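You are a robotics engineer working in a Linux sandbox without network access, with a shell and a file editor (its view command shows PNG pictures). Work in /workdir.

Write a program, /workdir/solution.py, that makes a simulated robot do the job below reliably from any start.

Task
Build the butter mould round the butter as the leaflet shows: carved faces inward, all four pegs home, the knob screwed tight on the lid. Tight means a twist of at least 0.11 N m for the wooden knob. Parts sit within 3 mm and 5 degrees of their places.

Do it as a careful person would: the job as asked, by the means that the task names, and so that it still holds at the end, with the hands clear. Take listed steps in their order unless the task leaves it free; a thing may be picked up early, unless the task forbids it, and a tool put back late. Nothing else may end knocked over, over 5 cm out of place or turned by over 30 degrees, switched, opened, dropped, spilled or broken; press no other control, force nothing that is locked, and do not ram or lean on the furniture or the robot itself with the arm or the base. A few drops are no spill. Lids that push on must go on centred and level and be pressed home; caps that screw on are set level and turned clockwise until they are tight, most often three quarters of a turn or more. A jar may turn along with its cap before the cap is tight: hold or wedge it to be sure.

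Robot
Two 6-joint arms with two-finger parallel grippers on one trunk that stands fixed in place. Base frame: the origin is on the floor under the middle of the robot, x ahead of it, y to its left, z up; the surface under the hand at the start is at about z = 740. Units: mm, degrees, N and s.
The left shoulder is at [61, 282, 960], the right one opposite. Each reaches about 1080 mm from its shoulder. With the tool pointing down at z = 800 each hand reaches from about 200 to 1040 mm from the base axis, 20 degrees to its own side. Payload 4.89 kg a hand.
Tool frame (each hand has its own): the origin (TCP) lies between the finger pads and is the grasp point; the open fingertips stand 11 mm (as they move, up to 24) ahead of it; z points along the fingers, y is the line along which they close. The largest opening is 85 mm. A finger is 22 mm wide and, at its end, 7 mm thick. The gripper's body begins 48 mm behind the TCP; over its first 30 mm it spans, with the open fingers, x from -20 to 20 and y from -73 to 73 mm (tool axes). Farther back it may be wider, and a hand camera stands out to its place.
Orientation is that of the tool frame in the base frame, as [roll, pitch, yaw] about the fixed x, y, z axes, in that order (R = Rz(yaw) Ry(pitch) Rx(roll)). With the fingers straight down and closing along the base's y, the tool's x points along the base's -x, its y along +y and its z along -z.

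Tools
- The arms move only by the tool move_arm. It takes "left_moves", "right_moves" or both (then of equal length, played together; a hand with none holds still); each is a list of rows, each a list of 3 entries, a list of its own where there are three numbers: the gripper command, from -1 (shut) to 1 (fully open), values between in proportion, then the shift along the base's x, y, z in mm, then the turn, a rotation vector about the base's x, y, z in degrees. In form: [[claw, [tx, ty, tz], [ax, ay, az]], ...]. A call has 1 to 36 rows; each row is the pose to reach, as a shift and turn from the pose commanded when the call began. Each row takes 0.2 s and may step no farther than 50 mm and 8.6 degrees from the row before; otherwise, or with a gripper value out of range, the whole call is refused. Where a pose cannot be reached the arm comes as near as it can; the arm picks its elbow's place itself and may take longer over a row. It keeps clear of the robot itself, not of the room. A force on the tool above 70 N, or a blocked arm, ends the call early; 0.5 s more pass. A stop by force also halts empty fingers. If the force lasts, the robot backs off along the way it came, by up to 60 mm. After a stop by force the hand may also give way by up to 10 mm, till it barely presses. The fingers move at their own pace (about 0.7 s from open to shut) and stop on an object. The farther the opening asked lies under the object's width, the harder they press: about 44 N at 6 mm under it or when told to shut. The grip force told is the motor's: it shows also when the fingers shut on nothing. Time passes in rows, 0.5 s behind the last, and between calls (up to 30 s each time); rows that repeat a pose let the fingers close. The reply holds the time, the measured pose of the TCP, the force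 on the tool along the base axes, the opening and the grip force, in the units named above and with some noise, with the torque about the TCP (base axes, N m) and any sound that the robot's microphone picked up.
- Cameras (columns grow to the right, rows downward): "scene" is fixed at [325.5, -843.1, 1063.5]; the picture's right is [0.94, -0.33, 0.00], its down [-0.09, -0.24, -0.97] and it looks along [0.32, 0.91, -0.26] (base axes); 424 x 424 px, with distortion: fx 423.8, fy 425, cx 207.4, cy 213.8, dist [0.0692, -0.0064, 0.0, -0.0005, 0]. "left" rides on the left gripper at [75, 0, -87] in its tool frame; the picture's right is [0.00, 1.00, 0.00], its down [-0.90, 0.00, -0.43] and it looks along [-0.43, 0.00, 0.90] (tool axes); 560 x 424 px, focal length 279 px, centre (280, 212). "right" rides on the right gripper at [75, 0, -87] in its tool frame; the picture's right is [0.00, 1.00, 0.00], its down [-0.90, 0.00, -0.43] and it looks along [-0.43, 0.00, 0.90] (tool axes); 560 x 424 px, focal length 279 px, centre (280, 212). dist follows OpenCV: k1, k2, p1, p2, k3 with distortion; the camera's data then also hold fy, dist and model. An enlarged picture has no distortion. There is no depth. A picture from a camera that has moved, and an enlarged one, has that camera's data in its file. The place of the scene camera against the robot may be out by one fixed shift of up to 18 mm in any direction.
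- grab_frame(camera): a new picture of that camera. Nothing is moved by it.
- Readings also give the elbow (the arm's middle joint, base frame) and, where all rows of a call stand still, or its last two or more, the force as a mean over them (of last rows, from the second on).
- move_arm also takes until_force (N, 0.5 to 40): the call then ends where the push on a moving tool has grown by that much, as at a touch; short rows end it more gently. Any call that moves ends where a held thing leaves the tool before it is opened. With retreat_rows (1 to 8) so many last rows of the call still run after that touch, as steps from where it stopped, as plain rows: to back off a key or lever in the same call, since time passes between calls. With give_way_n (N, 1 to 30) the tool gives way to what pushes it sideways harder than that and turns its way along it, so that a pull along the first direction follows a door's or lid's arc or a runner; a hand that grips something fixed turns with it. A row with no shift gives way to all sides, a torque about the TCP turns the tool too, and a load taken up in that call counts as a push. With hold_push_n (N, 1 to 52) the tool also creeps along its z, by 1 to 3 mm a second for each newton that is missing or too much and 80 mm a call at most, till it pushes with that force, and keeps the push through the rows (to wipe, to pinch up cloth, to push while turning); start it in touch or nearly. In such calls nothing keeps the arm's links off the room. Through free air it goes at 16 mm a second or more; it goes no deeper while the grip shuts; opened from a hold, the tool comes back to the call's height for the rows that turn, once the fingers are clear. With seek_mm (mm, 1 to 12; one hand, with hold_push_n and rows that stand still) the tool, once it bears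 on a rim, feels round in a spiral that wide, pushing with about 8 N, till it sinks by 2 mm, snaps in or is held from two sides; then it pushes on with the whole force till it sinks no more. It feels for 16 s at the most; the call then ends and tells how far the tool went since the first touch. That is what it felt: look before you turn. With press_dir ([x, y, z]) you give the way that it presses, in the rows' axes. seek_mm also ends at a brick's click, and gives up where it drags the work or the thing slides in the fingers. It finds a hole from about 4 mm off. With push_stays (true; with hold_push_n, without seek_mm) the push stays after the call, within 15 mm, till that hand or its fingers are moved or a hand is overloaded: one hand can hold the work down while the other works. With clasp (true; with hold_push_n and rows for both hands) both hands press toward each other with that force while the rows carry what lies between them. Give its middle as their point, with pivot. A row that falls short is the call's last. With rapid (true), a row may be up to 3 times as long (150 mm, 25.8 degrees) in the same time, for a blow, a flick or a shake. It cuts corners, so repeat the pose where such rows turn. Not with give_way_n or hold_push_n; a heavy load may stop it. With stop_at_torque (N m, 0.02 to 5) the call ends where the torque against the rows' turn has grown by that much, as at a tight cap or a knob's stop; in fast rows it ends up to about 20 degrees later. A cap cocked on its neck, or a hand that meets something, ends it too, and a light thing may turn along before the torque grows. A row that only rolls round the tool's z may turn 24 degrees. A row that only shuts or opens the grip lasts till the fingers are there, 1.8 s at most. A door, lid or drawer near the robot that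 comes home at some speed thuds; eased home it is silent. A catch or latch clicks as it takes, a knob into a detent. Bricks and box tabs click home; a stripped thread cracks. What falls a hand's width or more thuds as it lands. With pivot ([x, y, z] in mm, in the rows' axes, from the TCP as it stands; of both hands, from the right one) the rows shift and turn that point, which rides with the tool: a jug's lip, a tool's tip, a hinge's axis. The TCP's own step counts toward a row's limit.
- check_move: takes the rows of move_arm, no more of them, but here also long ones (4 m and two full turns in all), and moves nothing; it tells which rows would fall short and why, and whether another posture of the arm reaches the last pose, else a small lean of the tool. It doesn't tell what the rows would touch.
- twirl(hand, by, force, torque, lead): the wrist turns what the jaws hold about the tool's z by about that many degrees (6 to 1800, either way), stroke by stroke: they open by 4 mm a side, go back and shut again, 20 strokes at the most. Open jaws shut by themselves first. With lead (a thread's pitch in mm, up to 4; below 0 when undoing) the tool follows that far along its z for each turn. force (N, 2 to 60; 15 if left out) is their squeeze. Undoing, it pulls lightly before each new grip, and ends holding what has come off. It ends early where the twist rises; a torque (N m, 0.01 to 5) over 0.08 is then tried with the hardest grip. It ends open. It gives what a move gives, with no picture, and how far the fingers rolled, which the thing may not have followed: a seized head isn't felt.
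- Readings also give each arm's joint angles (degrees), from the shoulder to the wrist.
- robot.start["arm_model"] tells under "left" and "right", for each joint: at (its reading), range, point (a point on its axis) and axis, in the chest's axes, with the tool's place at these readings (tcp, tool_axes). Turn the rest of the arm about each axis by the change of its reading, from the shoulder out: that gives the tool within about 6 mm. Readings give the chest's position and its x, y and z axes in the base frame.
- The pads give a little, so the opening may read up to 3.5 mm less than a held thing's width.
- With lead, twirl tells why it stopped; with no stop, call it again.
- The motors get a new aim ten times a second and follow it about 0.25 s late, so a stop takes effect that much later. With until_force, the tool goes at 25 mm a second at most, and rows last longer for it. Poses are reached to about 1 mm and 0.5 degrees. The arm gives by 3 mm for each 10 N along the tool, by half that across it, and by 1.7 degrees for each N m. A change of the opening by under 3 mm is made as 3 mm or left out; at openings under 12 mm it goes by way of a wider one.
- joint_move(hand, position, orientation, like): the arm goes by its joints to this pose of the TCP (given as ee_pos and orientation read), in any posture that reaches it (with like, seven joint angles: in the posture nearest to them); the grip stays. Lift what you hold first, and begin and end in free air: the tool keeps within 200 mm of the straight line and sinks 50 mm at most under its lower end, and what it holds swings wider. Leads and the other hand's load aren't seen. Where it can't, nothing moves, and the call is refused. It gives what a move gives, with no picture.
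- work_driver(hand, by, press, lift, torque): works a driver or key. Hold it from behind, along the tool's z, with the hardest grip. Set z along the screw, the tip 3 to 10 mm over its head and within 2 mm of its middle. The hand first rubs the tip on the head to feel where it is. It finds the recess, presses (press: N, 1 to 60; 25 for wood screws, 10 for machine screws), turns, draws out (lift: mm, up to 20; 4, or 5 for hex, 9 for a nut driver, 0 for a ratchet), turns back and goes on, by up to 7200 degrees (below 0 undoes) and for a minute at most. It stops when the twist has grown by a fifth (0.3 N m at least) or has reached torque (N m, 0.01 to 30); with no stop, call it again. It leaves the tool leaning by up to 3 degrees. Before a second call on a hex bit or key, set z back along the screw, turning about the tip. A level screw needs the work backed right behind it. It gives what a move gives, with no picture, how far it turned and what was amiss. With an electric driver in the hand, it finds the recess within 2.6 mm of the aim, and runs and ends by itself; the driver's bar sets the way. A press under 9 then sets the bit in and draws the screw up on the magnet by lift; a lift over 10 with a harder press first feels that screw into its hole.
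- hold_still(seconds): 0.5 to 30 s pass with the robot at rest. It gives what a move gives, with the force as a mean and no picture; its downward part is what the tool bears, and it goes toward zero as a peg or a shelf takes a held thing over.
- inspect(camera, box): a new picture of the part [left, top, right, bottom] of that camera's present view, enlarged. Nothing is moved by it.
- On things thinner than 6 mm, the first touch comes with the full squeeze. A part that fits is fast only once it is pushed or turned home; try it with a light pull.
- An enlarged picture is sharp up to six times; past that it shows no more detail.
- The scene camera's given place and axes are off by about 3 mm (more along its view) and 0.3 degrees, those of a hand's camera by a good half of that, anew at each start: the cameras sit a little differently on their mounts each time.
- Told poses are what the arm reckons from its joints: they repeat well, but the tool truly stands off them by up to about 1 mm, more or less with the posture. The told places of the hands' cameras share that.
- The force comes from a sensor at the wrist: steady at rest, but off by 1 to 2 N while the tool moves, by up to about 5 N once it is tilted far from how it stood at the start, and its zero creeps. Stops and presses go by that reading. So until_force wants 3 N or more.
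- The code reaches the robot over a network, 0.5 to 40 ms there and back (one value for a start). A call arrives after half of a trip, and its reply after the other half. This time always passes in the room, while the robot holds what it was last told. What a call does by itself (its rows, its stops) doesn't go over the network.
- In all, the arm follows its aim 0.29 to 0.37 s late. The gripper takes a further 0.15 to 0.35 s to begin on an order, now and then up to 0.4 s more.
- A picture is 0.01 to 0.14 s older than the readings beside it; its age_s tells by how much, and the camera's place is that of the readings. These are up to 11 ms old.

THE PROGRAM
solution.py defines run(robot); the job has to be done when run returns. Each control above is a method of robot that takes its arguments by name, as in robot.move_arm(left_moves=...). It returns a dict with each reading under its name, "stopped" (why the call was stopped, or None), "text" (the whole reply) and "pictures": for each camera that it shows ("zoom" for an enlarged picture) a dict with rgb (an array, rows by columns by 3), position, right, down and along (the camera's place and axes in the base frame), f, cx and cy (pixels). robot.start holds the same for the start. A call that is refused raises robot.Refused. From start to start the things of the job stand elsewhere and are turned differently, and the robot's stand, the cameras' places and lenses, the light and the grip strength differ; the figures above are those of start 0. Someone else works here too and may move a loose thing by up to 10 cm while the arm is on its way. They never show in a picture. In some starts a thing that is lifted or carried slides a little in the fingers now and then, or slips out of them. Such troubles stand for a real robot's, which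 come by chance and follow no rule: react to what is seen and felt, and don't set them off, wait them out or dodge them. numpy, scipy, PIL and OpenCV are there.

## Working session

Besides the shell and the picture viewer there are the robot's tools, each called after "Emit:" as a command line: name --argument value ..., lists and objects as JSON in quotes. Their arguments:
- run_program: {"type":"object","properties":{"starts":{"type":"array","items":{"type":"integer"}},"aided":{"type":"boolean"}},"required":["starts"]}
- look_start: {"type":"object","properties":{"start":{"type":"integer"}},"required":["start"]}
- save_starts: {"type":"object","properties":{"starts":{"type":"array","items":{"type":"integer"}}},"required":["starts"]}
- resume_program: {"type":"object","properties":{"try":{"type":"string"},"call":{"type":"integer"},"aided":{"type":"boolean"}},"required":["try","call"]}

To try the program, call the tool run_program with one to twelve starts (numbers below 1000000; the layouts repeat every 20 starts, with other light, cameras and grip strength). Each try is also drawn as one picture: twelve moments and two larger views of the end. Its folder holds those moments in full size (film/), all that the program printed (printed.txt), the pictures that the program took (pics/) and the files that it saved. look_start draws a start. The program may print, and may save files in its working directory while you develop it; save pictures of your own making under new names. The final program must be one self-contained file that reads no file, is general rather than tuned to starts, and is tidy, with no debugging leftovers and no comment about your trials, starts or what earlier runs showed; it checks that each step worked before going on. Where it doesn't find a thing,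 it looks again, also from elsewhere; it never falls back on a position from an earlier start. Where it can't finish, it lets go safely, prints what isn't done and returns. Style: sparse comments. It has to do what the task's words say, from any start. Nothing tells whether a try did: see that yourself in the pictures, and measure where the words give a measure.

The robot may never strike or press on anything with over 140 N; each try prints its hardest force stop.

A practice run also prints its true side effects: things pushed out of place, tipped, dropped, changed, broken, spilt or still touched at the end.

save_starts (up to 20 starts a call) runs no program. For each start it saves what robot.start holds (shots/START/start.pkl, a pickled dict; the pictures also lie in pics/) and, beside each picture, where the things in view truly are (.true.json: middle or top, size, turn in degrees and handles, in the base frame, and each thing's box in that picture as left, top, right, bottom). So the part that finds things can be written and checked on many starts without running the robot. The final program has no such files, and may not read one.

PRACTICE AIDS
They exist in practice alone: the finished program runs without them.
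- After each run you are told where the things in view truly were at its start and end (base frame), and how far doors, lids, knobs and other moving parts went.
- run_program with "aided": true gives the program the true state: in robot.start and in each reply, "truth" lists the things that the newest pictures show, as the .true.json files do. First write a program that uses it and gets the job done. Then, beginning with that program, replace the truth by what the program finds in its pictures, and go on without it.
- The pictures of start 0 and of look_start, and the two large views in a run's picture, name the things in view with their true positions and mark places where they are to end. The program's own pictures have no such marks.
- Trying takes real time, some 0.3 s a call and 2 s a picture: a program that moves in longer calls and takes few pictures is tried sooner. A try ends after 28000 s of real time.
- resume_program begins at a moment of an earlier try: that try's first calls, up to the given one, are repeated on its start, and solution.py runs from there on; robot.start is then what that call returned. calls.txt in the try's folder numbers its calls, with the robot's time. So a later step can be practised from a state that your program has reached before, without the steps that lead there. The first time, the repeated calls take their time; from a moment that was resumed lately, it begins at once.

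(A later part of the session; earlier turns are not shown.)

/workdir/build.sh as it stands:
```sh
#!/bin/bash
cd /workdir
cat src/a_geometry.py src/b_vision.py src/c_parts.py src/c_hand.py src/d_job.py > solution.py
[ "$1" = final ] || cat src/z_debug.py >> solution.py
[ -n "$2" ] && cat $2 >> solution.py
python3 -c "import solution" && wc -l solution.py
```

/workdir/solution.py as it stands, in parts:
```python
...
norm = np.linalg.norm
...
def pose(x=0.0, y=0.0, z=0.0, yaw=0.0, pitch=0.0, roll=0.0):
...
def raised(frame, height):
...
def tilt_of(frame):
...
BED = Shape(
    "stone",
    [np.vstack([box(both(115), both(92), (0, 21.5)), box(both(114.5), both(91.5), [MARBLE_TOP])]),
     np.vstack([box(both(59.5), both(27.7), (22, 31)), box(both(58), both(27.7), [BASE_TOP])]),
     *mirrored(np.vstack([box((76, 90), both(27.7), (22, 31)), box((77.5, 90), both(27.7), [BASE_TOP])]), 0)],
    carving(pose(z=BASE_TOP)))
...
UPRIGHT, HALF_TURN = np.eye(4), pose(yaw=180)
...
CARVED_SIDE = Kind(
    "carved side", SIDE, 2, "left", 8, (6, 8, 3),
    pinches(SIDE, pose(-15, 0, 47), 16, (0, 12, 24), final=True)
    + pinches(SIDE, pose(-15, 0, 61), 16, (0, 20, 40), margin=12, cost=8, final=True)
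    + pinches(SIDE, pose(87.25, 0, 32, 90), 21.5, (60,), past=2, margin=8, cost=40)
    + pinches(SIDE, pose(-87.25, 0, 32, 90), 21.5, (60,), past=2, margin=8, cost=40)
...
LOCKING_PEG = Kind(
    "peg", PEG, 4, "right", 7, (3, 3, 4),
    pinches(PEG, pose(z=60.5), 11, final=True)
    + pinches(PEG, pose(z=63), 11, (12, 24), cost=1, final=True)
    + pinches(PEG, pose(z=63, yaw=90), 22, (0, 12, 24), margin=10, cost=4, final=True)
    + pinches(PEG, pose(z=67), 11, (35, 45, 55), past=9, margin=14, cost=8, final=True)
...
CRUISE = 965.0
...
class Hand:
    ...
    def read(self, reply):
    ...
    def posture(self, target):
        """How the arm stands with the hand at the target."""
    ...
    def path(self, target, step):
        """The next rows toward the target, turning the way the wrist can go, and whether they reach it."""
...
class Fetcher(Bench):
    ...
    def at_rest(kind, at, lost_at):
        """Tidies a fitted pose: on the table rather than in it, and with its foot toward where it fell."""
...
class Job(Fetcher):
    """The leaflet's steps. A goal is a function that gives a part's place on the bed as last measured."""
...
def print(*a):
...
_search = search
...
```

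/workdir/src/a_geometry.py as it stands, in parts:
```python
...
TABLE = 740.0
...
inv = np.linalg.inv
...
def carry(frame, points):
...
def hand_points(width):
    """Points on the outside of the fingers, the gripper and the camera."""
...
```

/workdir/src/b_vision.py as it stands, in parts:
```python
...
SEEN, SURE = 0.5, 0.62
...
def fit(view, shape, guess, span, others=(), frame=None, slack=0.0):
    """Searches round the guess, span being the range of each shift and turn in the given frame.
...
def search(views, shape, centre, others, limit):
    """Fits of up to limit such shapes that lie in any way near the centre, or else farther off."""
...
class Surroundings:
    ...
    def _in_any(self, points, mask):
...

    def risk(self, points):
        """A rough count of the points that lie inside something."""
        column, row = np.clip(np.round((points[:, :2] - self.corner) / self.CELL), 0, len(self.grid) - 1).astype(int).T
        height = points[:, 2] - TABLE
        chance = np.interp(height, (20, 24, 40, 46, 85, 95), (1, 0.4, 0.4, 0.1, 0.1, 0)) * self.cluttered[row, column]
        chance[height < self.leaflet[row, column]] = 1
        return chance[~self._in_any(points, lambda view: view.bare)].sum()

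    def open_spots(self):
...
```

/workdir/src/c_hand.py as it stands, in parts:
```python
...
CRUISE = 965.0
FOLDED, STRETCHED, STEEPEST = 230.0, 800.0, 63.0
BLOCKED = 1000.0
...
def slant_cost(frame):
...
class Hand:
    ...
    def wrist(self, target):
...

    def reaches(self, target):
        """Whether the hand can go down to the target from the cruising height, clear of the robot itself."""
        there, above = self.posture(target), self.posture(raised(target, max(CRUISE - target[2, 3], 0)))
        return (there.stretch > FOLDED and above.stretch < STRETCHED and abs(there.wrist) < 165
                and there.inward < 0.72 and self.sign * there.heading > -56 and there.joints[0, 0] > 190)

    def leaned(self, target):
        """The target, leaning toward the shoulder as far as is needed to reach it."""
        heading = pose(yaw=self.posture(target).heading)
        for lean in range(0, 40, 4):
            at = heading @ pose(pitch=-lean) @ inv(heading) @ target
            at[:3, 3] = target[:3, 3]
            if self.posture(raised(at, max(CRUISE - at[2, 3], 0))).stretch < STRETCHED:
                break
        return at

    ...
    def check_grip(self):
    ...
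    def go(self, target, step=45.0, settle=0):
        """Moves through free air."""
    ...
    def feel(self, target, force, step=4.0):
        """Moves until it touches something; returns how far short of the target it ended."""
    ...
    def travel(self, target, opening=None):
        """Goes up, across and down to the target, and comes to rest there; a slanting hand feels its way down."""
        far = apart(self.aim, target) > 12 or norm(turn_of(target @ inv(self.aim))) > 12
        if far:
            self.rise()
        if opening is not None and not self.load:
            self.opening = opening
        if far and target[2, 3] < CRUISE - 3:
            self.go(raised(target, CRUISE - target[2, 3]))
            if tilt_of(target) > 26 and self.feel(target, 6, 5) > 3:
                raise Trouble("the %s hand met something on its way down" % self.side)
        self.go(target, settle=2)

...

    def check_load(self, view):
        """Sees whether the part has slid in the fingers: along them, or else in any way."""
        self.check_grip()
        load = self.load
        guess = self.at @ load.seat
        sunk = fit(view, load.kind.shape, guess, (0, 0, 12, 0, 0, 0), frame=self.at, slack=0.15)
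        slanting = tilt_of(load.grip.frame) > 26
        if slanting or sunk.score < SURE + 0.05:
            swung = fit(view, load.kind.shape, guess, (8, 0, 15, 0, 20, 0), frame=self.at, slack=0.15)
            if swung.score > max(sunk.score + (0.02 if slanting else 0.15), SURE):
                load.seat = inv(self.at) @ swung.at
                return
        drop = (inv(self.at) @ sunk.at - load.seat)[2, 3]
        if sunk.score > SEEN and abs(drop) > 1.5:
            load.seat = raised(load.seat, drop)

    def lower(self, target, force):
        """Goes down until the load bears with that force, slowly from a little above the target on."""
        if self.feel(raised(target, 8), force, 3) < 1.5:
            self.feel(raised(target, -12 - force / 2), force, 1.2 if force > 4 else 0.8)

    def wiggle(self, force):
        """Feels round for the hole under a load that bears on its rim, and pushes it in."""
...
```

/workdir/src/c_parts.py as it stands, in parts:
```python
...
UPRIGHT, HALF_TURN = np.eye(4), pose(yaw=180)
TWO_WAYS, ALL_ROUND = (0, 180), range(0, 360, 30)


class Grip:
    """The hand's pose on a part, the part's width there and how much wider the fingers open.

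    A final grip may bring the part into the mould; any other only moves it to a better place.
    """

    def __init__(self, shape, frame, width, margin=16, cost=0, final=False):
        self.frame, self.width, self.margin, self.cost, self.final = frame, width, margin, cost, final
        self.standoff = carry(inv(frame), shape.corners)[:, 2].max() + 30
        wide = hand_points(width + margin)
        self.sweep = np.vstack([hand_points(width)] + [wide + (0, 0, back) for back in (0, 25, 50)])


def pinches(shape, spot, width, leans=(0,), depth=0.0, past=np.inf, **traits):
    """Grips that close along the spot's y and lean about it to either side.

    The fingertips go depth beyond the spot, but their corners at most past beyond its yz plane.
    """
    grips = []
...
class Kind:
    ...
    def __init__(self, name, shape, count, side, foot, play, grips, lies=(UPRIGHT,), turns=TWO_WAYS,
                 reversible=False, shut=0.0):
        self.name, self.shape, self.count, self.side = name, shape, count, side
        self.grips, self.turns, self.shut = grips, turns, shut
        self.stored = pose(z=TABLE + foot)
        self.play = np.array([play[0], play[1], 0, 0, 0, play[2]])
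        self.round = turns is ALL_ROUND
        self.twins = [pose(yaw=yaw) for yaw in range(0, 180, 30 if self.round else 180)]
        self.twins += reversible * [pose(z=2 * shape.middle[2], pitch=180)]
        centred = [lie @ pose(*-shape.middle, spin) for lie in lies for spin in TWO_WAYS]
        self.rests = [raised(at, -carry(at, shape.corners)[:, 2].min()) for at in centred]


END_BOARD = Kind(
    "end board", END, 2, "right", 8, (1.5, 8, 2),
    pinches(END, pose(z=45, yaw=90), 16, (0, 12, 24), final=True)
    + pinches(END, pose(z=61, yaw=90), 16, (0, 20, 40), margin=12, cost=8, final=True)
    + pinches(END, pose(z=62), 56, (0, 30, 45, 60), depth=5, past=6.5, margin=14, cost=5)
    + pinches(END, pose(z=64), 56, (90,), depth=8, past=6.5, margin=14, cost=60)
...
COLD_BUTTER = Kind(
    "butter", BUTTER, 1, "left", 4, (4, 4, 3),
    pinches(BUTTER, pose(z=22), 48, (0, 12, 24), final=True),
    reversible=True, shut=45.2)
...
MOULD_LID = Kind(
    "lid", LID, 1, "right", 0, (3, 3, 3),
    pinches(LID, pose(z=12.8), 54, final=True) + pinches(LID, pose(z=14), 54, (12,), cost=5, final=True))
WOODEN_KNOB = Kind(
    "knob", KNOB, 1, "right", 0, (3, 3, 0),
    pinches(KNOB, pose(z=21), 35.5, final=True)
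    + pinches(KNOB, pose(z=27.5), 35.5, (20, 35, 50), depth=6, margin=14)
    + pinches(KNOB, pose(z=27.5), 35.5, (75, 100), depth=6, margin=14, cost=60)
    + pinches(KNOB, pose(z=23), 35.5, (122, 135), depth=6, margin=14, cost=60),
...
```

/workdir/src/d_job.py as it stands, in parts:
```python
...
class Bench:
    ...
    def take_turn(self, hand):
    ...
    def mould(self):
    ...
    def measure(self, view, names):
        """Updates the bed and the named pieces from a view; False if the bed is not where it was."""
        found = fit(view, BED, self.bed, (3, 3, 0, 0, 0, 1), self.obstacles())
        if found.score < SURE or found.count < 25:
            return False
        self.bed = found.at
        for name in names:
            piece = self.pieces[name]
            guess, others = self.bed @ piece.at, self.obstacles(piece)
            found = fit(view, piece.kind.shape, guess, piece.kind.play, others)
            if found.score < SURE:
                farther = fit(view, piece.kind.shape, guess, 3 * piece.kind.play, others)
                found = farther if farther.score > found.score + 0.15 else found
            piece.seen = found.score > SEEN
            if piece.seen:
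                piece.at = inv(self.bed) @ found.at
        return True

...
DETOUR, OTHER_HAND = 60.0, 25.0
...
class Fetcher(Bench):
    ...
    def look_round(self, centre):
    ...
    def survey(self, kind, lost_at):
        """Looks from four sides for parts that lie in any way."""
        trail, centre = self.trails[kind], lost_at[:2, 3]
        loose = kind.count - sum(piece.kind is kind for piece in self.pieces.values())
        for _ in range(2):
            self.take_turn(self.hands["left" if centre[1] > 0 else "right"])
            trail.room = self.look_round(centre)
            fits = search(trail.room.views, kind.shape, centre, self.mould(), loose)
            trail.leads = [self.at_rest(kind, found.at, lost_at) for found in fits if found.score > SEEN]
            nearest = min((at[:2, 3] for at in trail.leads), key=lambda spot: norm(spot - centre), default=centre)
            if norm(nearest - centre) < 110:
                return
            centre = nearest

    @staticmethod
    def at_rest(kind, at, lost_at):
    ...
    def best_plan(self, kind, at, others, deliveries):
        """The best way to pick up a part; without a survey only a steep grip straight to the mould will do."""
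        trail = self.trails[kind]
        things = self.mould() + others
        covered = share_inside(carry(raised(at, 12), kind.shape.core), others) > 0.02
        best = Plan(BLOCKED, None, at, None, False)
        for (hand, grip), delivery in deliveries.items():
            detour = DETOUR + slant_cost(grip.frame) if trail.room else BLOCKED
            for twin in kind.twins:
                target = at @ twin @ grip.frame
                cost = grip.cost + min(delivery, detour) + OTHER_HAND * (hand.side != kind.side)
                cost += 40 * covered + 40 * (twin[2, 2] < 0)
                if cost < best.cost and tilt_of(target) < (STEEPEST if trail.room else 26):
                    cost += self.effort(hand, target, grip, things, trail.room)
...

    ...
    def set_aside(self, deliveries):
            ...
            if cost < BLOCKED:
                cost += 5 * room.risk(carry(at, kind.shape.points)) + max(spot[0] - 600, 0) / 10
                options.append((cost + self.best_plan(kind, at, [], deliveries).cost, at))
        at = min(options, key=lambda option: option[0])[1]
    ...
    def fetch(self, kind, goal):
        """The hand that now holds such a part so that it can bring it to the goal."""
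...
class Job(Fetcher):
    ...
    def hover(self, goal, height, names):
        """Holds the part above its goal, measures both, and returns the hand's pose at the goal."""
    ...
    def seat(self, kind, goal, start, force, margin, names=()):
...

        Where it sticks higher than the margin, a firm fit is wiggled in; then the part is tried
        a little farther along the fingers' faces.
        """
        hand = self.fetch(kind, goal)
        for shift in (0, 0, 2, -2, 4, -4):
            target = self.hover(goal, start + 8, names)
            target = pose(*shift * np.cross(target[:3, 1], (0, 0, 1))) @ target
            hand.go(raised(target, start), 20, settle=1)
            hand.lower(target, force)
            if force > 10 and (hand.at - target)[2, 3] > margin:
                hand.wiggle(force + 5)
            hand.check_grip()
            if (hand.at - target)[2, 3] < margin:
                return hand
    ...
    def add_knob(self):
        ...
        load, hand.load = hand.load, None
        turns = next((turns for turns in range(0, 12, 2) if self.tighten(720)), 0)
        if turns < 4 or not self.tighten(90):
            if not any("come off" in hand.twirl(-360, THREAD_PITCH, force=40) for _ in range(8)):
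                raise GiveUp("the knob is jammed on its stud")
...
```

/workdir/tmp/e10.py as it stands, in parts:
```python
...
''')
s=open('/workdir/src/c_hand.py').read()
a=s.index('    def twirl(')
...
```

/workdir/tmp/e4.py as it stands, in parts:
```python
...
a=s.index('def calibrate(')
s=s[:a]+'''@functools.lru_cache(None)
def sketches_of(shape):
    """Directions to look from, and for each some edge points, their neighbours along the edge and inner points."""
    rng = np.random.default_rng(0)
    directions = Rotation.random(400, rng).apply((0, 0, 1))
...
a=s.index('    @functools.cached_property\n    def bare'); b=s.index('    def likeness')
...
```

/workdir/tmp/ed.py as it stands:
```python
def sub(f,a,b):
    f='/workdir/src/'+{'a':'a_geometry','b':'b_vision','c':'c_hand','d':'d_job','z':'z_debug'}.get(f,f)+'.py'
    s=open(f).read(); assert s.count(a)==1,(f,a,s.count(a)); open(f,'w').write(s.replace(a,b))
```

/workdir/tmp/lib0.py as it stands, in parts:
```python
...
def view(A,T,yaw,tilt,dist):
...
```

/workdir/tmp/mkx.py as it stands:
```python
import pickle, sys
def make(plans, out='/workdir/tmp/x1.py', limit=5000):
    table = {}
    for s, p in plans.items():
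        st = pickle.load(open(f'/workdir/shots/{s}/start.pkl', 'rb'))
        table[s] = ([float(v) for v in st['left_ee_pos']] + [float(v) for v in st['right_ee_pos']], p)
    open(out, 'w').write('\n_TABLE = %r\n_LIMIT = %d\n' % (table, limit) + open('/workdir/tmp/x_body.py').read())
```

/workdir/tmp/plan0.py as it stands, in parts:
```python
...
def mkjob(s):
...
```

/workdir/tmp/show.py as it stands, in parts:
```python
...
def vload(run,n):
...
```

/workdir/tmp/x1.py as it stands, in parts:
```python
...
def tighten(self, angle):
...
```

```bash
cd /workdir; for s in 29; do echo == $s; awk '/INJECTED DROP/{f=1} f' runs/035_start$s/log.txt | grep -v -E "^  view|fit (BED)|^    end|grip [0-9.]+ ->|^> (review|choose|survey|set_a)|feel short -?0\.[0-9]  off|search" | cut -c1-170 | head -50; done; echo == 25; awk '/add_knob/{f=1} f' runs/035_start25/log.txt | grep -v -E "^  view|fit (BED)|^    end|^> (review|choose|survey|set_a)|search" | cut -c1-250 | head -50
```

```text
== 29
    INJECTED DROP knob [ 847.  -395.7  796.     0.     9.3] call 36
Trying again: the knob slipped out of the fingers
    leads [ 851.8 -369.5  751.3  163.4   70. ] err [-0.1 -0.6  0.8] yaw -36.6 tilt 74
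    plan 141 right [ 851.8 -369.5  751.3  163.4   70. ] direct False grip 17 w 35.5 lean 75 tilt 5
    fit KNOB   0.69/69 d [-0.6  0.4  0.   0.   0.  -1.8] err [-0.7 -0.2  0.8] yaw -38.4 tilt 74
    put down at [ 653.6 -635.7  751.6  180.    75. ] hand [ 679.8 -635.7  775.9   -0.     0. ]
    fit KNOB   0.76/78 d [ 0.  -0.  -0.6 -0.  -0.   0. ] err [-0.7  0.1  0.9] yaw -48.1 tilt 78
    fit KNOB   0.87/78 d [ 2.3 -0.  -2.6 -0.   3.4  0. ] err [ 0.4  0.1 -0.5] yaw -48.1 tilt 78
    feel short 13.3 STOP off [ 0.4 -0.2 13.3] F [-0.4, -0.2, 1.0] call 60
    plan 80 right [ 653.6 -635.7  751.6  180.    75. ] direct False grip 5 w 35.5 lean 35 tilt 40
    fit KNOB   0.79/75 d [-2.1 -0.4  0.   0.  -0.  -0.5] err [-1.1 -1.1 -0.5] yaw -38.5 tilt 74
    put down at [ 672.  -635.7  740.   135.     0. ] hand [ 665.  -628.7  781.1  -45.    35. ]
    fit KNOB   0.63/73 d [-0.  -0.   0.8 -0.   0.   0. ] err [-0.1 -0.2 -0.5] yaw -13.0 tilt 1
    fit KNOB   0.82/74 d [ 2.9 -0.1 -1.8 -0.   1.   0. ] err [ 2.4 -2.7 -1.1] yaw -13.1 tilt 1
    feel short 13.0 STOP off [ 0.5  0.3 13. ] F [-0.3, 0.2, 0.9] call 80
    plan 0 right [ 672.  -635.7  740.   135.     0. ] direct True grip 1 w 35.5 lean 0 tilt 0
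    fit KNOB   0.85/48 d [-1.8  1.9  0.   0.   0.   0. ] err [ 0.2 -0.8  0. ] yaw -13.0 tilt 0
    fit KNOB   0.82/56 d [ 0.  -0.  -1.1 -0.  -0.  -0. ] err [-0.1 -0.2 -0.9] yaw -13.0 tilt 0
> leave right t=175 call 92 real 457
    put down at [ 672.  -635.7  740.   135.     0. ] hand [ 671.6 -635.3  783.7  -45.     0. ]
    fit KNOB   0.79/56 d [ 0.  -0.  -1.2 -0.  -0.  -0. ] err [ 0.2 -0.4 -1.1] yaw -13.0 tilt 0
    feel short 13.9 STOP off [ 0.8 -0.1 13.9] F [-0.3, 0.1, 0.7] call 98
> then lid
    detect LID 0.95/130@636,-464 0.55/148@441,14 0.52/118@529,-274 0.51/129@660,-167
    plan 2 right [ 636.2 -464.1  740.    58.5    0. ] direct True grip 0 w 54 lean 0 tilt 0
    fit LID    0.95/110 d [-2.2  0.3  0.   0.   0.   0.1] err [ 0.  -0.8  0. ] yaw 0.6 tilt 0
    INJECTED DROP lid [ 640.1 -469.4  803.2   57.8   19.7] call 114
Trying again: the lid slipped out of the fingers
    leads [ 632.7 -460.8  740.   -95.     0. ] err [ 0.7 -0.8  0. ] yaw -0.0 tilt 0
    plan 29 right [ 632.7 -460.8  740.   -95.     0. ] direct True grip 0 w 54 lean 0 tilt 0
    fit LID    0.97/110 d [-0.   0.6 -0.   0.  -0.   0. ] err [ 0.7 -0.1  0. ] yaw 0.0 tilt 0
    fit LID    0.79/110 d [-0.   0.1 -0.4  0.  -0.  -0. ] err [ 0.4 -1.1 -0.2] yaw -0.0 tilt 0
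> leave right t=253 call 134 real 641
    put down at [ 420.1 -559.4  740.   -45.     0. ] hand [ 420.2 -559.4  772.5  -45.     0. ]
    fit LID    0.85/110 d [-0.  0.  0.  0. -0.  0.] err [-0.  -0.7  0. ] yaw 0.1 tilt 0
    feel short 14.0 STOP off [ 0.4  0.  14. ] F [0.1, 0.1, -0.8] call 141
> then knob
    plan 0 right [ 672.  -635.7  740.   135.     0. ] direct True grip 1 w 35.5 lean 0 tilt 0
    fit KNOB   0.87/48 d [ 0.  -0.1  0.   0.   0.   0. ] err [ 0.  -0.8  0. ] yaw -13.0 tilt 0
    INJECTED DROP knob [ 683.4 -618.7  822.9  132.6   24. ] call 155
Trying again: the knob slipped out of the fingers
    leads [ 488.6 -507.8  757.9   78.7   90. ] err [-0.1 -0.5 -0.1] yaw 88.7 tilt 90
    plan 123 right [ 488.6 -507.8  757.9   78.7   90. ] direct False grip 3 w 35.5 lean 50 tilt 40
    fit KNOB   0.76/73 d [-0.1  0.7  0.   0.  -0.   1.5] err [-0.2  0.3 -0.1] yaw -89.7 tilt 90
    put down at [ 613.5 -438.   740.   180.     0. ] hand [ 600.5 -438.   778.3   -0.    50. ]
    fit KNOB   0.59/68 d [-0.  -0.  -0.7 -0.   0.   0. ] err [ 0.4 -0.3 -0.5] yaw -64.1 tilt 0
    fit KNOB   0.74/68 d [ 1.3 -0.1 -0.4 -0.  -0.5  0. ] err [ 1.2 -0.3  0.8] yaw -64.1 tilt 0
    feel short 14.9 STOP off [ 0.1 -0.2 14.9] F [-1.3, 0.5, 1.6] call 191
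    plan 0 right [ 613.5 -438.   740.   -30.     0. ] direct True grip 0 w 35.5 lean 0 tilt 0
    fit KNOB   0.81/48 d [-1.1 -0.6  0.   0.   0.   0. ] err [ 0.4 -0.7  0. ] yaw 86.0 tilt 0
== 25
> add_knob right t=1012 call 496 real 3163
    detect KNOB 0.84/40@553,-253
    plan 0 right [ 553.4 -253.8  740.    -0.     0. ] direct True grip 0 w 35.5 lean 0 tilt 0
    fit KNOB   0.86/48 d [-0.6  0.2  0.   0.   0.   0. ] err [-0.1  1.4  0. ] yaw -58.0 tilt 0
    feel short 0.5  off [-0.1  0.2  0.5] F [-0.9, -0.2, 1.0] call 504
    grip 0.0 -> w 35.6 ff 23.8
    fit KNOB   0.62/56 d [ 0.   0.   0.3  0.  -0.   0. ] err [-0.1  0.2 -0.2] yaw -58.6 tilt 0
    fit KNOB   0.67/53 d [-1.3  0.   0.6  0.  -2.6  0. ] err [-0.2  0.2  0.2] yaw -58.6 tilt 0
    fit LID    0.77/70 d [-0.6  0.   0.   0.   0.   0.2] err [0.6 1.7 0.5] yaw 0.7 tilt 0
    feel short 0.1  off [ 0.4 -0.2  0.1] F [-0.6, -0.9, 0.8] call 512
    feel short 13.2 STOP off [ 0.9  0.1 13.2] F [-1.0, -0.2, 1.9] call 513
    !! call 514 t 1060.2 twirl ['fingers rolled: 200.0', 'strokes: 3'] 85.2 53.6
    !! call 516 t 1086.8 twirl ['fingers rolled: -340.0', 'strokes: 3', 'stopped: it has come off its thread and is still held'] 85.2 36.0
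Trying again: the knob does not screw down tight
> add_knob right t=1093 call 518 real 3566
    fit KNOB   0.59/56 d [ 0.   0.  -0.5  0.  -0.   0. ] err [0.2 0.5 0. ] yaw -36.2 tilt 1
    fit KNOB   0.65/55 d [ 1.   0.  -3.5  0.  -1.3  0. ] err [ 1.6  1.  -3. ] yaw -36.2 tilt 1
    fit LID    0.60/68 d [-1.4 -0.3  0.   0.   0.  -0.4] err [  2.    0.8 -38.5] yaw 1.3 tilt 1
    fit LID    0.60/68 d [-1.5 -0.3  0.   0.   0.  -0.3] err [  2.    0.7 -38.5] yaw 1.4 tilt 1
    feel short 0.3  off [0.2 0.3 0.3] F [-1.3, -0.9, -0.3] call 522
    feel short 13.8 STOP off [ 0.1  0.2 13.8] F [-0.5, -0.6, 0.9] call 523
    !! call 524 t 1108.3 twirl ['fingers rolled: 100.0', 'strokes: 2'] 85.2 53.6
Stopped: experiment ends at twirl
> leave right t=1112 call 525 real 3682
Not in place: knob
real 3698
```

```bash
cd /workdir; sed -n '318,342p' runs/035_start18/log.txt | grep -E "view|put" | cut -c1-140; sed -n '205,210p' runs/035_start18/log.txt | cut -c1-140;  sed -n '225,236p' runs/035_start18/calls.txt; grep -n -B3 -A3 "cannot reach" runs/035_start22/log.txt | cut -c1-160;  sed -n '272,283p' runs/035_start22/calls.txt; n=$(sed -n '336,342p' runs/035_start18/log.txt | grep "^  view" | head -1 | awk '{print $2}'); python3 tmp/show.py 035_start18 0.8 4 $(seq $((n-9)) $((n-6))) $(seq $n $((n+3)))
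```

```text
    put down at [313.4 372.3 748.  135.   90. ] hand [284.2 466.5 772.3  45.   30. ]
  view 72 t=705 call 368 left at [284.2 466.5 817.3  44.9  29.9] w 21.6 ff 29.1 f 279
  view 73 t=716 call 375 left at [301.6 483.6 815.6  45.2  30. ] w 30.0 ff 0.0 f 485
  view 74 t=732 call 384 left at [ 362.6  433.9 1030.2 -117.5    0.3] w 84.8 ff 0.0 f 279
  view 75 t=735 call 386 left at [ 268.5  403.6 1029.7  -27.6    0.1] w 84.8 ff 0.1 f 279
  view 76 t=739 call 388 left at [ 298.1  309.2 1030.6   62.5    0. ] w 84.8 ff 0.0 f 279
  view 77 t=742 call 390 left at [ 391.6  339.4 1030.1  152.3    0.1] w 84.8 ff 0.1 f 279
    leads [649.7 243.7 773.9 -88.9 110.5] err [-0.2  0.5 -0.3] yaw 0.1 tilt 111
> choose left t=428 call 225 real 1140
    plan 191 left [649.7 243.7 773.9 -88.9 110.5] direct False grip 25 w 21.5 lean 60 tilt 51
Trying again: the left arm cannot reach its place
> add_side left -1 t=447 call 235 real 1184
> survey left t=447 call 235 real 1184
225 427.5 s grab_frame
226 438.8 s move_arm
227 439.7 s move_arm
228 440.6 s move_arm
229 441.5 s move_arm
230 442.4 s move_arm
231 443.4 s move_arm
232 444.3 s move_arm
233 445.2 s move_arm
234 446.3 s move_arm
235 447.2 s move_arm
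236 453.2 s move_arm
277-    leads [ 714.5 -240.4  745.5 -141.4   90. ] err [ 0.2  0.5 -0.5] yaw 59.6 tilt 90 [ 855.  -229.8  751.   -95.2   90. ] err [-0.5 -0.1  0. ] yaw -0.2 tilt
278-> choose right t=479 call 272 real 1337
279-    plan 60 right [ 711.  -326.1  745.5  -89.1   90. ] direct True grip 32 w 22 lean 55 tilt 35
280:Trying again: the right arm cannot reach its place
281-> add_peg right -1 1 t=506 call 282 real 1404
282-> survey right t=506 call 282 real 1404
283-  view 50 t=513 call 285 right at [ 762.8 -278.5 1030.2 -137.9    0.4] w 85.2 ff 0.0 f 279
272 479.4 s grab_frame
273 497.6 s move_arm
274 498.5 s move_arm
275 499.7 s move_arm
276 500.5 s move_arm
277 501.4 s move_arm
278 502.3 s move_arm
279 503.1 s move_arm
280 504.0 s move_arm
281 504.9 s move_arm
282 505.7 s move_arm
283 511.0 s move_arm
```

View /workdir/tmp/o.png

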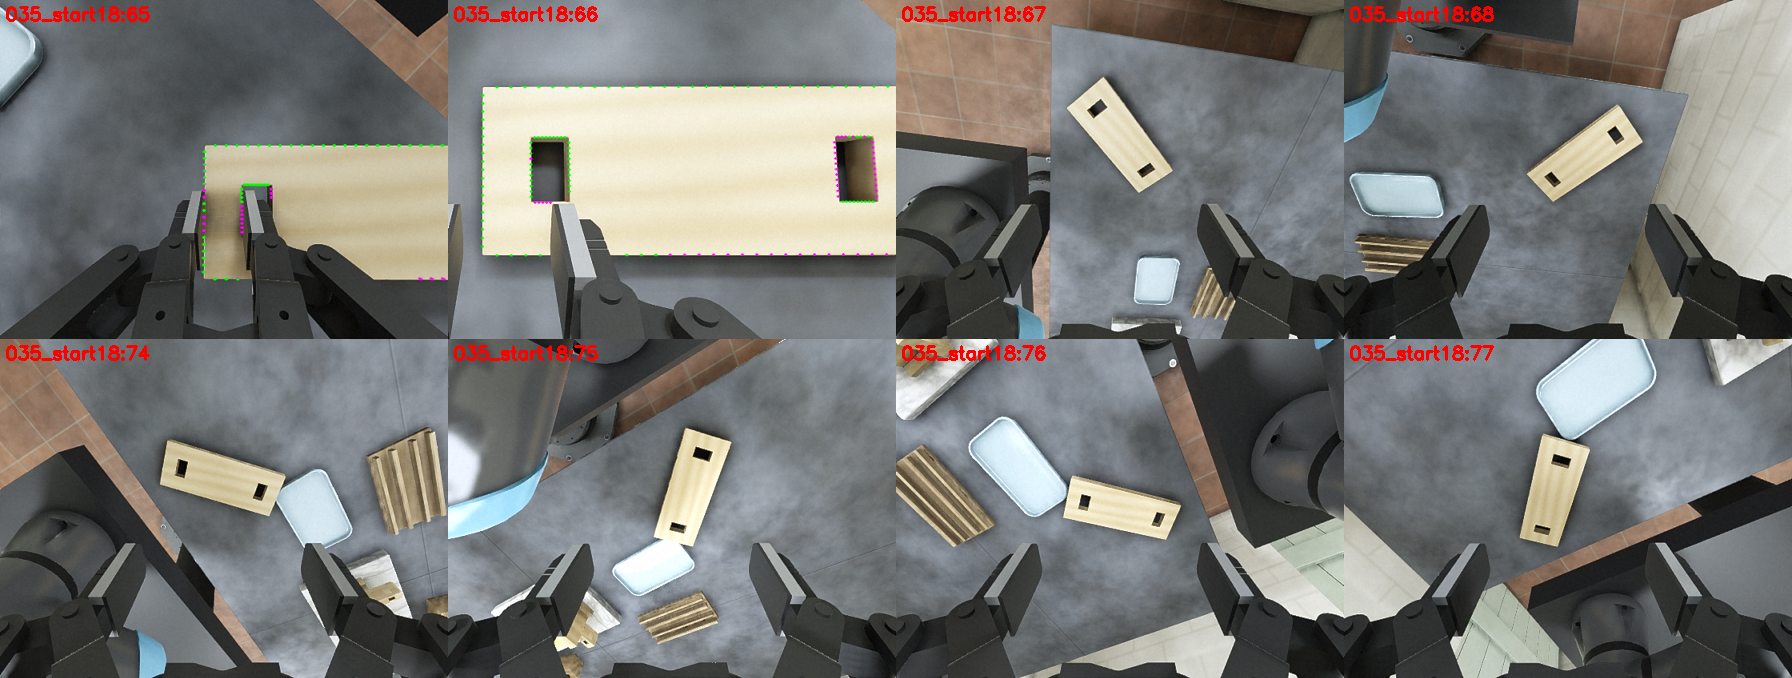

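```bash
cd /workdir; cat > tmp/t2.py <<'EOF'
import sys; sys.path.insert(0,'/workdir/tmp')
from plan0 import *
import solution as S
def lying(x,y,z,kind,run,n):
    return None
job,T=mkjob(22)
h=job.hands['right']
# reconstruct from the survey views
exec(open('/workdir/tmp/show.py').read().split("def overlay")[0])
def leads(run,ns,kind,centre,limit,job):
    views=[vload(run,n)[0] for n in ns]
    return [Job.at_rest(kind,f.at,pose(*centre)) for f in S._search(views,kind.shape,np.array(centre),[(BED,job.bed)],limit)]
for s,ns,kind,centre,spot,gi,side in ((22,range(46,50),LOCKING_PEG,(770,-230),(711,-326),32,'right'),(18,range(43,47),CARVED_SIDE,(640,240),(649.7,243.7),25,'left')):
    job,T=mkjob(s); h=job.hands[side]
    ls=leads('035_start%d'%s,ns,kind,centre,3 if kind is LOCKING_PEG else 1,job)
    at=min([a@t for a in ls for t in kind.twins],key=lambda a:norm(a[:2,3]-spot))
    for tw in (UPRIGHT,HALF_TURN):
        g=kind.grips[gi]; t=at@tw@g.frame@pose(z=g.standoff+20)
        print(s,at[:3,3],t[:3,3],'tilt',tilt_of(t),'z',t[:3,2],[np.round(v,2) for v in h.posture(t)[:4]],[np.round(v,2) for v in h.posture(raised(t,CRUISE-t[2,3]))[:4]])
EOF
grep -E "^  view|cannot" runs/035_start18/log.txt | grep -B4 cannot | cut -c1-100;  grep -E "^  view|cannot" runs/035_start22/log.txt | grep -B4 cannot | cut -c1-100; python3 tmp/t2.py; rm -f log.txt v0*.pkl; ls tmp/*reach* runs/*/reach.pkl
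```

```text
  view 43 t=417 call 219 left at [ 691.2  283.4 1029.5 -140.2    0.4] w 85.3 ff 0.0 f 279
  view 44 t=420 call 221 left at [ 592.5  293.  1029.6  -50.1    0.1] w 85.3 ff 0.1 f 279
  view 45 t=424 call 223 left at [ 582.9  193.8 1030.3   39.6    0.1] w 85.3 ff 0.1 f 279
  view 46 t=428 call 225 left at [ 681.7  184.9 1029.4  129.8    0.1] w 85.3 ff 0.1 f 279
Trying again: the left arm cannot reach its place
  view 46 t=469 call 266 right at [ 864.5 -164.5 1029.7 -129.3    0.1] w 85.2 ff 0.1 f 279
  view 47 t=472 call 268 right at [ 766.1 -173.8 1030.3  -39.5    0.3] w 85.2 ff 0.1 f 279
  view 48 t=476 call 270 right at [ 775.5 -272.4 1029.4   50.4    0.3] w 85.2 ff 0.0 f 279
  view 49 t=479 call 272 right at [ 874.4 -262.7 1029.4  140.5    0.3] w 85.2 ff 0.0 f 279
Trying again: the right arm cannot reach its place
22 [ 710.95 -326.12  745.5 ] [ 789.37 -285.17  803.29] tilt 35.000000000037886 z [0.51 0.27 0.82] [np.float64(4.8), np.float64(18.97), np.float64(0.22), np.float64(787.91)] [np.float64(4.8), np.float64(18.97), np.float64(0.22), np.float64(823.37)]
22 [ 710.95 -326.12  745.5 ] [ 789.37 -285.17  687.71] tilt 145.0000000000379 z [ 0.51  0.27 -0.82] [np.float64(4.8), np.float64(161.03), np.float64(0.22), np.float64(1037.29)] [np.float64(4.8), np.float64(161.03), np.float64(0.22), np.float64(960.21)]
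18 [649.73 243.7  773.89] [694.48 157.49 685.23] tilt 170.54725597356315 z [ 0.16  0.   -0.99] [np.float64(-11.08), np.float64(167.83), np.float64(-0.04), np.float64(951.06)] [np.float64(-11.08), np.float64(167.83), np.float64(-0.04), np.float64(839.31)]
18 [649.73 243.7  773.89] [738.32 332.89 812.57] tilt 50.54738415711445 z [0.77 0.02 0.64] [np.float64(2.91), np.float64(-1.02), np.float64(0.02), np.float64(800.6)] [np.float64(2.91), np.float64(-1.02), np.float64(0.02), np.float64(830.47)]
runs/034_start17/reach.pklls: cannot access 'tmp/*reach*': No such file or directory
```

```bash
cd /workdir; cp -r src src_035; cat > tmp/e1.py <<'EOF'
import sys; sys.path.insert(0,'/workdir/tmp')
from ed import sub
# grips: count the detours
sub('c_parts','''TWO_WAYS, ALL_ROUND = (0, 180), range(0, 360, 30)
''','''TWO_WAYS, ALL_ROUND = (0, 180), range(0, 360, 30)
SLANTING, STEEPEST = 26.0, 63.0
''')
sub('c','FOLDED, STRETCHED, STEEPEST = 230.0, 800.0, 63.0','FOLDED, STRETCHED = 230.0, 800.0')
sub('c_parts','''    A final grip may bring the part into the mould; any other only moves it to a better place.
''','''    A final grip may bring the part into the mould; any other only moves it to a better place.
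    detours is how often the part has to be set down on the way from this grip to a new, final one.
''')
sub('c_parts','''        self.sweep = np.vstack([hand_points(width)] + [wide + (0, 0, back) for back in (0, 25, 50)])
''','''        self.sweep = np.vstack([hand_points(width)] + [wide + (0, 0, back) for back in (0, 25, 50)])
        self.slanting = tilt_of(frame) > SLANTING
        self.detours = 4

    def suits(self, rest):
        """Whether the hand stays above the table with the part resting so."""
        return tilt_of(rest @ self.frame) < STEEPEST and carry(rest @ self.frame, self.sweep)[:, 2].min() > 0.2
''')
sub('c_parts','''        self.rests = [raised(at, -carry(at, shape.corners)[:, 2].min()) for at in centred]
''','''        self.rests = [raised(at, -carry(at, shape.corners)[:, 2].min()) for at in centred]
        for rest in 3 * self.rests:
            usable = [grip for grip in grips if grip.suits(rest)]
            fewest = min((0 if grip.final else grip.detours for grip in usable), default=4)
            for grip in usable:
                grip.detours = min(grip.detours, fewest + 1)
''')
sub('d','detour = DETOUR + slant_cost(grip.frame) if trail.room else BLOCKED','detour = DETOUR * grip.detours + slant_cost(grip.frame) if trail.room else BLOCKED')
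sub('d','(STEEPEST if trail.room else 26)','(STEEPEST if trail.room else SLANTING)')
sub('c','if tilt_of(target) > 26 and self.feel','if tilt_of(target) > SLANTING and self.feel')
# reach
sub('c','''        """Whether the hand can go down to the target from the cruising height, clear of the robot itself."""
        there, above = self.posture(target), self.posture(raised(target, max(CRUISE - target[2, 3], 0)))
        return (there.stretch > FOLDED and above.stretch < STRETCHED and abs(there.wrist) < 165
                and there.inward < 0.72 and self.sign * there.heading > -56 and there.joints[0, 0] > 190)
''','''        """Whether the hand can come down to the target, upright or along its fingers, clear of the robot itself."""
        there = self.posture(target)
        return (there.stretch > FOLDED and abs(there.wrist) < 165 and there.inward < 0.72
                and self.sign * there.heading > -56 and there.joints[0, 0] > 190
                and max(self.stretch_above(target), self.stretch_above(target @ pose(z=70))) < STRETCHED)
''')
sub('c','''    def reaches(self, target):''','''    def stretch_above(self, target):
        return self.posture(raised(target, max(CRUISE - target[2, 3], 0))).stretch

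    def reaches(self, target):''')
sub('c','if self.posture(raised(at, max(CRUISE - at[2, 3], 0))).stretch < STRETCHED:','if self.stretch_above(at) < STRETCHED:')
# load check
s=open('/workdir/src/c_hand.py').read()
a=s.index('    def check_load'); b=s.index('    def lower')
s=s[:a]+'''    def check_load(self, view):
        """Sees whether the part has slid along the fingers; in a slanting grip the camera cannot tell."""
        self.check_grip()
        load = self.load
        if not load.grip.slanting:
            found = fit(view, load.kind.shape, self.at @ load.seat, (0, 0, 12, 0, 0, 0), frame=self.at, slack=0.15)
            drop = (inv(self.at) @ found.at - load.seat)[2, 3]
            if found.score > SEEN and abs(drop) > 1.5:
                load.seat = raised(load.seat, drop)

'''+s[b:]
open('/workdir/src/c_hand.py','w').write(s)
# measure
sub('d','''        if found.score < SURE or found.count < 25:
            return False
        self.bed = found.at
''','''        if found.score < SURE:
            return False
        if found.count > 25:
            self.bed = found.at
''')
# survey
sub('d','''        for _ in range(2):
            self.take_turn(self.hands["left" if centre[1] > 0 else "right"])
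            trail.room = self.look_round(centre)
            fits = search(trail.room.views, kind.shape, centre, self.mould(), loose)
            trail.leads = [self.at_rest(kind, found.at, lost_at) for found in fits if found.score > SEEN]
            nearest = min((at[:2, 3] for at in trail.leads), key=lambda spot: norm(spot - centre), default=centre)
            if norm(nearest - centre) < 110:
                return
            centre = nearest
''','''        for _ in range(2):
            self.take_turn(self.hands["left" if centre[1] > 0 else "right"])
            trail.room = self.look_round(centre)
            fits = search(trail.room.views, kind.shape, centre, self.mould(), loose)
            leads = [self.at_rest(kind, found.at, lost_at) for found in fits if found.score > SEEN]
            trail.leads = leads or trail.leads
            nearest = min((at[:2, 3] for at in leads), key=lambda spot: norm(spot - centre), default=centre)
            if norm(nearest - centre) < 110:
                return
            centre = nearest
''')
# set aside
sub('b','''    def risk(self, points):
        """A rough count of the points that lie inside something."""
        column, row = np.clip(np.round((points[:, :2] - self.corner) / self.CELL), 0, len(self.grid) - 1).astype(int).T
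        height = points[:, 2] - TABLE
        chance = np.interp(height, (20, 24, 40, 46, 85, 95), (1, 0.4, 0.4, 0.1, 0.1, 0)) * self.cluttered[row, column]
        chance[height < self.leaflet[row, column]] = 1
        return chance[~self._in_any(points, lambda view: view.bare)].sum()
''','''    def _cells(self, points):
        return tuple(np.clip(np.round((points[:, :2] - self.corner) / self.CELL), 0, len(self.grid) - 1).astype(int).T[::-1])

    def risk(self, points):
        """A rough count of the points that lie inside something."""
        cells, height = self._cells(points), points[:, 2] - TABLE
        chance = np.interp(height, (20, 24, 40, 46, 85, 95), (1, 0.4, 0.4, 0.1, 0.1, 0)) * self.cluttered[cells]
        chance[height < self.leaflet[cells]] = 1
        return chance[~self._in_any(points, lambda view: view.bare)].sum()

    def clearance(self, points):
        """How far the table is free all round under the points."""
        return self.room[self._cells(points)].min()
''')
sub('d','''                cost += 5 * room.risk(carry(at, kind.shape.points)) + max(spot[0] - 600, 0) / 10
''','''                cost += 3 * max(35 - room.clearance(carry(at, kind.shape.points)), 0) + max(spot[0] - 600, 0) / 10
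''')
# seating
sub('d','''        Where it sticks higher than the margin, a firm fit is wiggled in; then the part is tried
        a little farther along the fingers' faces.
        """
        hand = self.fetch(kind, goal)
        for shift in (0, 0, 2, -2, 4, -4):
            target = self.hover(goal, start + 8, names)
            target = pose(*shift * np.cross(target[:3, 1], (0, 0, 1))) @ target
            hand.go(raised(target, start), 20, settle=1)
            hand.lower(target, force)
            if force > 10 and (hand.at - target)[2, 3] > margin:
                hand.wiggle(force + 5)
            hand.check_grip()
''','''        Where it sticks higher than the margin, a firm fit is wiggled in; then the part is tried a little
        aside. In a slanting grip it would swing under such a push, so there the hole is felt for lightly.
        """
        hand = self.fetch(kind, goal)
        slanting = hand.load.grip.slanting
        for along, across in ((0, 0), (0, 0), (2, 0), (-2, 0), (0, 1.5), (0, -1.5), (4, 0), (-4, 0)):
            target = self.hover(goal, start + 8, names)
            target = pose(*along * np.cross(target[:3, 1], (0, 0, 1)) + across * target[:3, 1]) @ target
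            hand.go(raised(target, start), 20, settle=1)
            if not slanting or hand.feel(raised(target, 0.45 * start), 4, 1.5) < 3:
                hand.lower(target, force)
            if force > 10 and not slanting and (hand.at - target)[2, 3] > margin:
                hand.wiggle(force + 5)
            hand.check_grip()
''')
# knob
sub('d','''        turns = next((turns for turns in range(0, 12, 2) if self.tighten(720)), 0)
        if turns < 4 or not self.tighten(90):
''','''        turns = next((turns for turns in range(0, 14, 2) if self.tighten(720) and self.tighten(90)), 0)
        if turns < 4:
''')
EOF
python3 tmp/e1.py && ./build.sh && cat > tmp/t1.py <<'EOF'
src=''.join(open(f'/workdir/src/{n}.py').read() for n in 'a_geometry b_vision c_parts c_hand d_job'.split()); exec(src)
for kind in (END_BOARD,COLD_BUTTER,CARVED_SIDE,LOCKING_PEG,MOULD_LID,WOODEN_KNOB):
    print(kind.name, ' '.join('%d:w%g/l%.0f%s/c%d/d%d'%(k,g.width,tilt_of(g.frame),'F'*g.final,g.cost,g.detours) for k,g in enumerate(kind.grips) if k%2==0 or not g.final))
EOF
python3 tmp/t1.py
```

```text
1829 solution.py
end board 0:w16/l24F/c0/d1 2:w16/l12F/c0/d1 4:w16/l0F/c0/d1 6:w16/l12F/c0/d1 8:w16/l24F/c0/d1 10:w16/l40F/c8/d1 12:w16/l20F/c8/d1 14:w16/l0F/c8/d1 16:w16/l20F/c8/d1 18:w16/l40F/c8/d1 20:w56/l60/c5/d1 21:w56/l60/c5/d1 22:w56/l45/c5/d1 23:w56/l45/c5/d1 24:w56/l30/c5/d1 25:w56/l30/c5/d1 26:w56/l0/c5/d1 27:w56/l0/c5/d1 28:w56/l30/c5/d1 29:w56/l30/c5/d1 30:w56/l45/c5/d1 31:w56/l45/c5/d1 32:w56/l60/c5/d1 33:w56/l60/c5/d1 34:w56/l90/c60/d2 35:w56/l90/c60/d2 36:w56/l90/c60/d2 37:w56/l90/c60/d2 38:w27.8/l90/c60/d2 39:w27.8/l90/c60/d2 40:w27.8/l90/c60/d2 41:w27.8/l90/c60/d2
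butter 0:w48/l24F/c0/d1 2:w48/l12F/c0/d1 4:w48/l0F/c0/d1 6:w48/l12F/c0/d1 8:w48/l24F/c0/d1
carved side 0:w16/l24F/c0/d1 2:w16/l12F/c0/d1 4:w16/l0F/c0/d1 6:w16/l12F/c0/d1 8:w16/l24F/c0/d1 10:w16/l40F/c8/d1 12:w16/l20F/c8/d1 14:w16/l0F/c8/d1 16:w16/l20F/c8/d1 18:w16/l40F/c8/d1 20:w21.5/l60/c40/d2 21:w21.5/l60/c40/d2 22:w21.5/l60/c40/d1 23:w21.5/l60/c40/d1 24:w21.5/l60/c40/d2 25:w21.5/l60/c40/d2 26:w21.5/l60/c40/d1 27:w21.5/l60/c40/d1 28:w75/l90/c90/d2 29:w75/l90/c90/d2 30:w75/l90/c90/d2 31:w75/l90/c90/d2
peg 0:w11/l0F/c0/d4 2:w11/l24F/c1/d4 4:w11/l12F/c1/d4 6:w11/l12F/c1/d4 8:w11/l24F/c1/d4 10:w22/l24F/c4/d4 12:w22/l12F/c4/d4 14:w22/l0F/c4/d4 16:w22/l12F/c4/d4 18:w22/l24F/c4/d4 20:w11/l55F/c8/d1 22:w11/l45F/c8/d1 24:w11/l35F/c8/d1 26:w11/l35F/c8/d4 28:w11/l45F/c8/d1 30:w11/l55F/c8/d1 32:w22/l55F/c8/d1 34:w22/l45F/c8/d1 36:w22/l35F/c8/d1 38:w22/l35F/c8/d4 40:w22/l45F/c8/d1 42:w22/l55F/c8/d1 44:w22/l55F/c14/d1 46:w22/l45F/c14/d1 48:w22/l45F/c14/d1 50:w22/l55F/c14/d1 52:w11/l125/c10/d1 53:w11/l125/c10/d1 54:w11/l90/c10/d1 55:w11/l90/c10/d1 56:w11/l90/c10/d1 57:w11/l90/c10/d1 58:w11/l125/c10/d1 59:w11/l125/c10/d1 60:w22/l125/c10/d1 61:w22/l125/c10/d1 62:w22/l90/c10/d1 63:w22/l90/c10/d1 64:w22/l90/c10/d1 65:w22/l90/c10/d1 66:w22/l125/c10/d1 67:w22/l125/c10/d1 68:w7.4/l125/c20/d1 69:w7.4/l125/c20/d1 70:w7.4/l90/c20/d1 71:w7.4/l90/c20/d1 72:w7.4/l90/c20/d1 73:w7.4/l90/c20/d1 74:w7.4/l125/c20/d1 75:w7.4/l125/c20/d1 76:w77/l90/c30/d1 77:w77/l90/c30/d1 78:w77/l90/c30/d1 79:w77/l90/c30/d1
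lid 0:w54/l0F/c0/d1 2:w54/l12F/c5/d1 4:w54/l12F/c5/d1
knob 0:w35.5/l0F/c0/d1 2:w35.5/l50/c0/d1 3:w35.5/l50/c0/d1 4:w35.5/l35/c0/d1 5:w35.5/l35/c0/d1 6:w35.5/l20/c0/d1 7:w35.5/l20/c0/d1 8:w35.5/l20/c0/d1 9:w35.5/l20/c0/d1 10:w35.5/l35/c0/d1 11:w35.5/l35/c0/d1 12:w35.5/l50/c0/d1 13:w35.5/l50/c0/d1 14:w35.5/l100/c60/d2 15:w35.5/l100/c60/d2 16:w35.5/l75/c60/d2 17:w35.5/l75/c60/d2 18:w35.5/l75/c60/d2 19:w35.5/l75/c60/d2 20:w35.5/l100/c60/d2 21:w35.5/l100/c60/d2 22:w35.5/l135/c60/d4 23:w35.5/l135/c60/d4 24:w35.5/l122/c60/d2 25:w35.5/l122/c60/d2 26:w35.5/l122/c60/d2 27:w35.5/l122/c60/d2 28:w35.5/l135/c60/d2 29:w35.5/l135/c60/d2
```

```bash
cd /workdir; python3 - <<'EOF'
import sys; sys.path.insert(0,'/workdir/tmp')
from mkx import make
S='carved side';E='end board'
make({18:{S:2,'until':'add_peg'},20:{S:2,'until':'add_peg'},30:{S:2,'until':'add_peg','s':0.6},31:{S:2,'until':'add_peg','s':0.3},
 22:{'peg':2,'until':'add_lid'},24:{'peg':3,'until':'add_lid'},33:{'peg':2,'lid':1,'knob':1},34:{'peg':3,'until':'add_lid','s':0.6},35:{'peg':2,'knob':1},36:{'peg':2,'until':'add_lid'},
 4:{'twirl':1},17:{'twirl':1}}, limit=4200)
EOF
./build.sh debug tmp/x1.py; python3 tmp/plan0.py 2>&1 | tail -22 | cut -c1-200; rm -f log.txt v0*.pkl
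```

```text
1884 solution.py
0 [653.  62.] 68 0.9s push-1/20:NONE [1744.8 1746.1]
1 [517.  21.] -31 1.5s 
2 [726.  20.] 172 1.1s peg -1 -1:r w11 l12 c8
3 [602. -17.] 11 1.2s 
4 [553.   5.] -29 1.1s 
5 [707. 112.] -12 1.0s end +1:r w16 l12 c7 | peg +1 +1:r w11 l24 c14
6 [580.  10.] -26 1.3s 
7 [528. -32.] -174 1.6s 
8 [481.   9.] -37 1.4s 
9 [434.  10.] 44 1.3s 
10 [544. -91.] -168 1.5s 
11 [656. -71.] 90 1.4s 
12 [634. -87.] -128 1.2s 
13 [ 502. -104.] 145 0.8s 
14 [546.   4.] -13 1.4s 
15 [461. -42.] -75 1.6s 
16 [504.  26.] -13 1.4s 
17 [609.   7.] 164 1.4s 
18 [474.  -6.] 94 1.3s 
19 [596.   3.] 126 1.2s peg +1 +1:r w22 l0 c4
```

```bash
cd /workdir; python3 - <<'EOF'
import sys; sys.path.insert(0,'/workdir/tmp')
from ed import sub
sub('c','''        if tilt_of(target) > STEEPEST or not self.reaches(target):
            return BLOCKED + self.posture(target).stretch
        return slant_cost(target) + (self.wrist(target) / 60) ** 2
''','''        there = self.posture(target)
        blocked = tilt_of(target) > STEEPEST or not self.reaches(target)
        return slant_cost(target) + (there.wrist / 60) ** 2 + blocked * (BLOCKED + there.stretch)
''')
EOF
./build.sh debug tmp/x1.py; rm -f log.txt v0*.pkl
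```

```text
1884 solution.py
```

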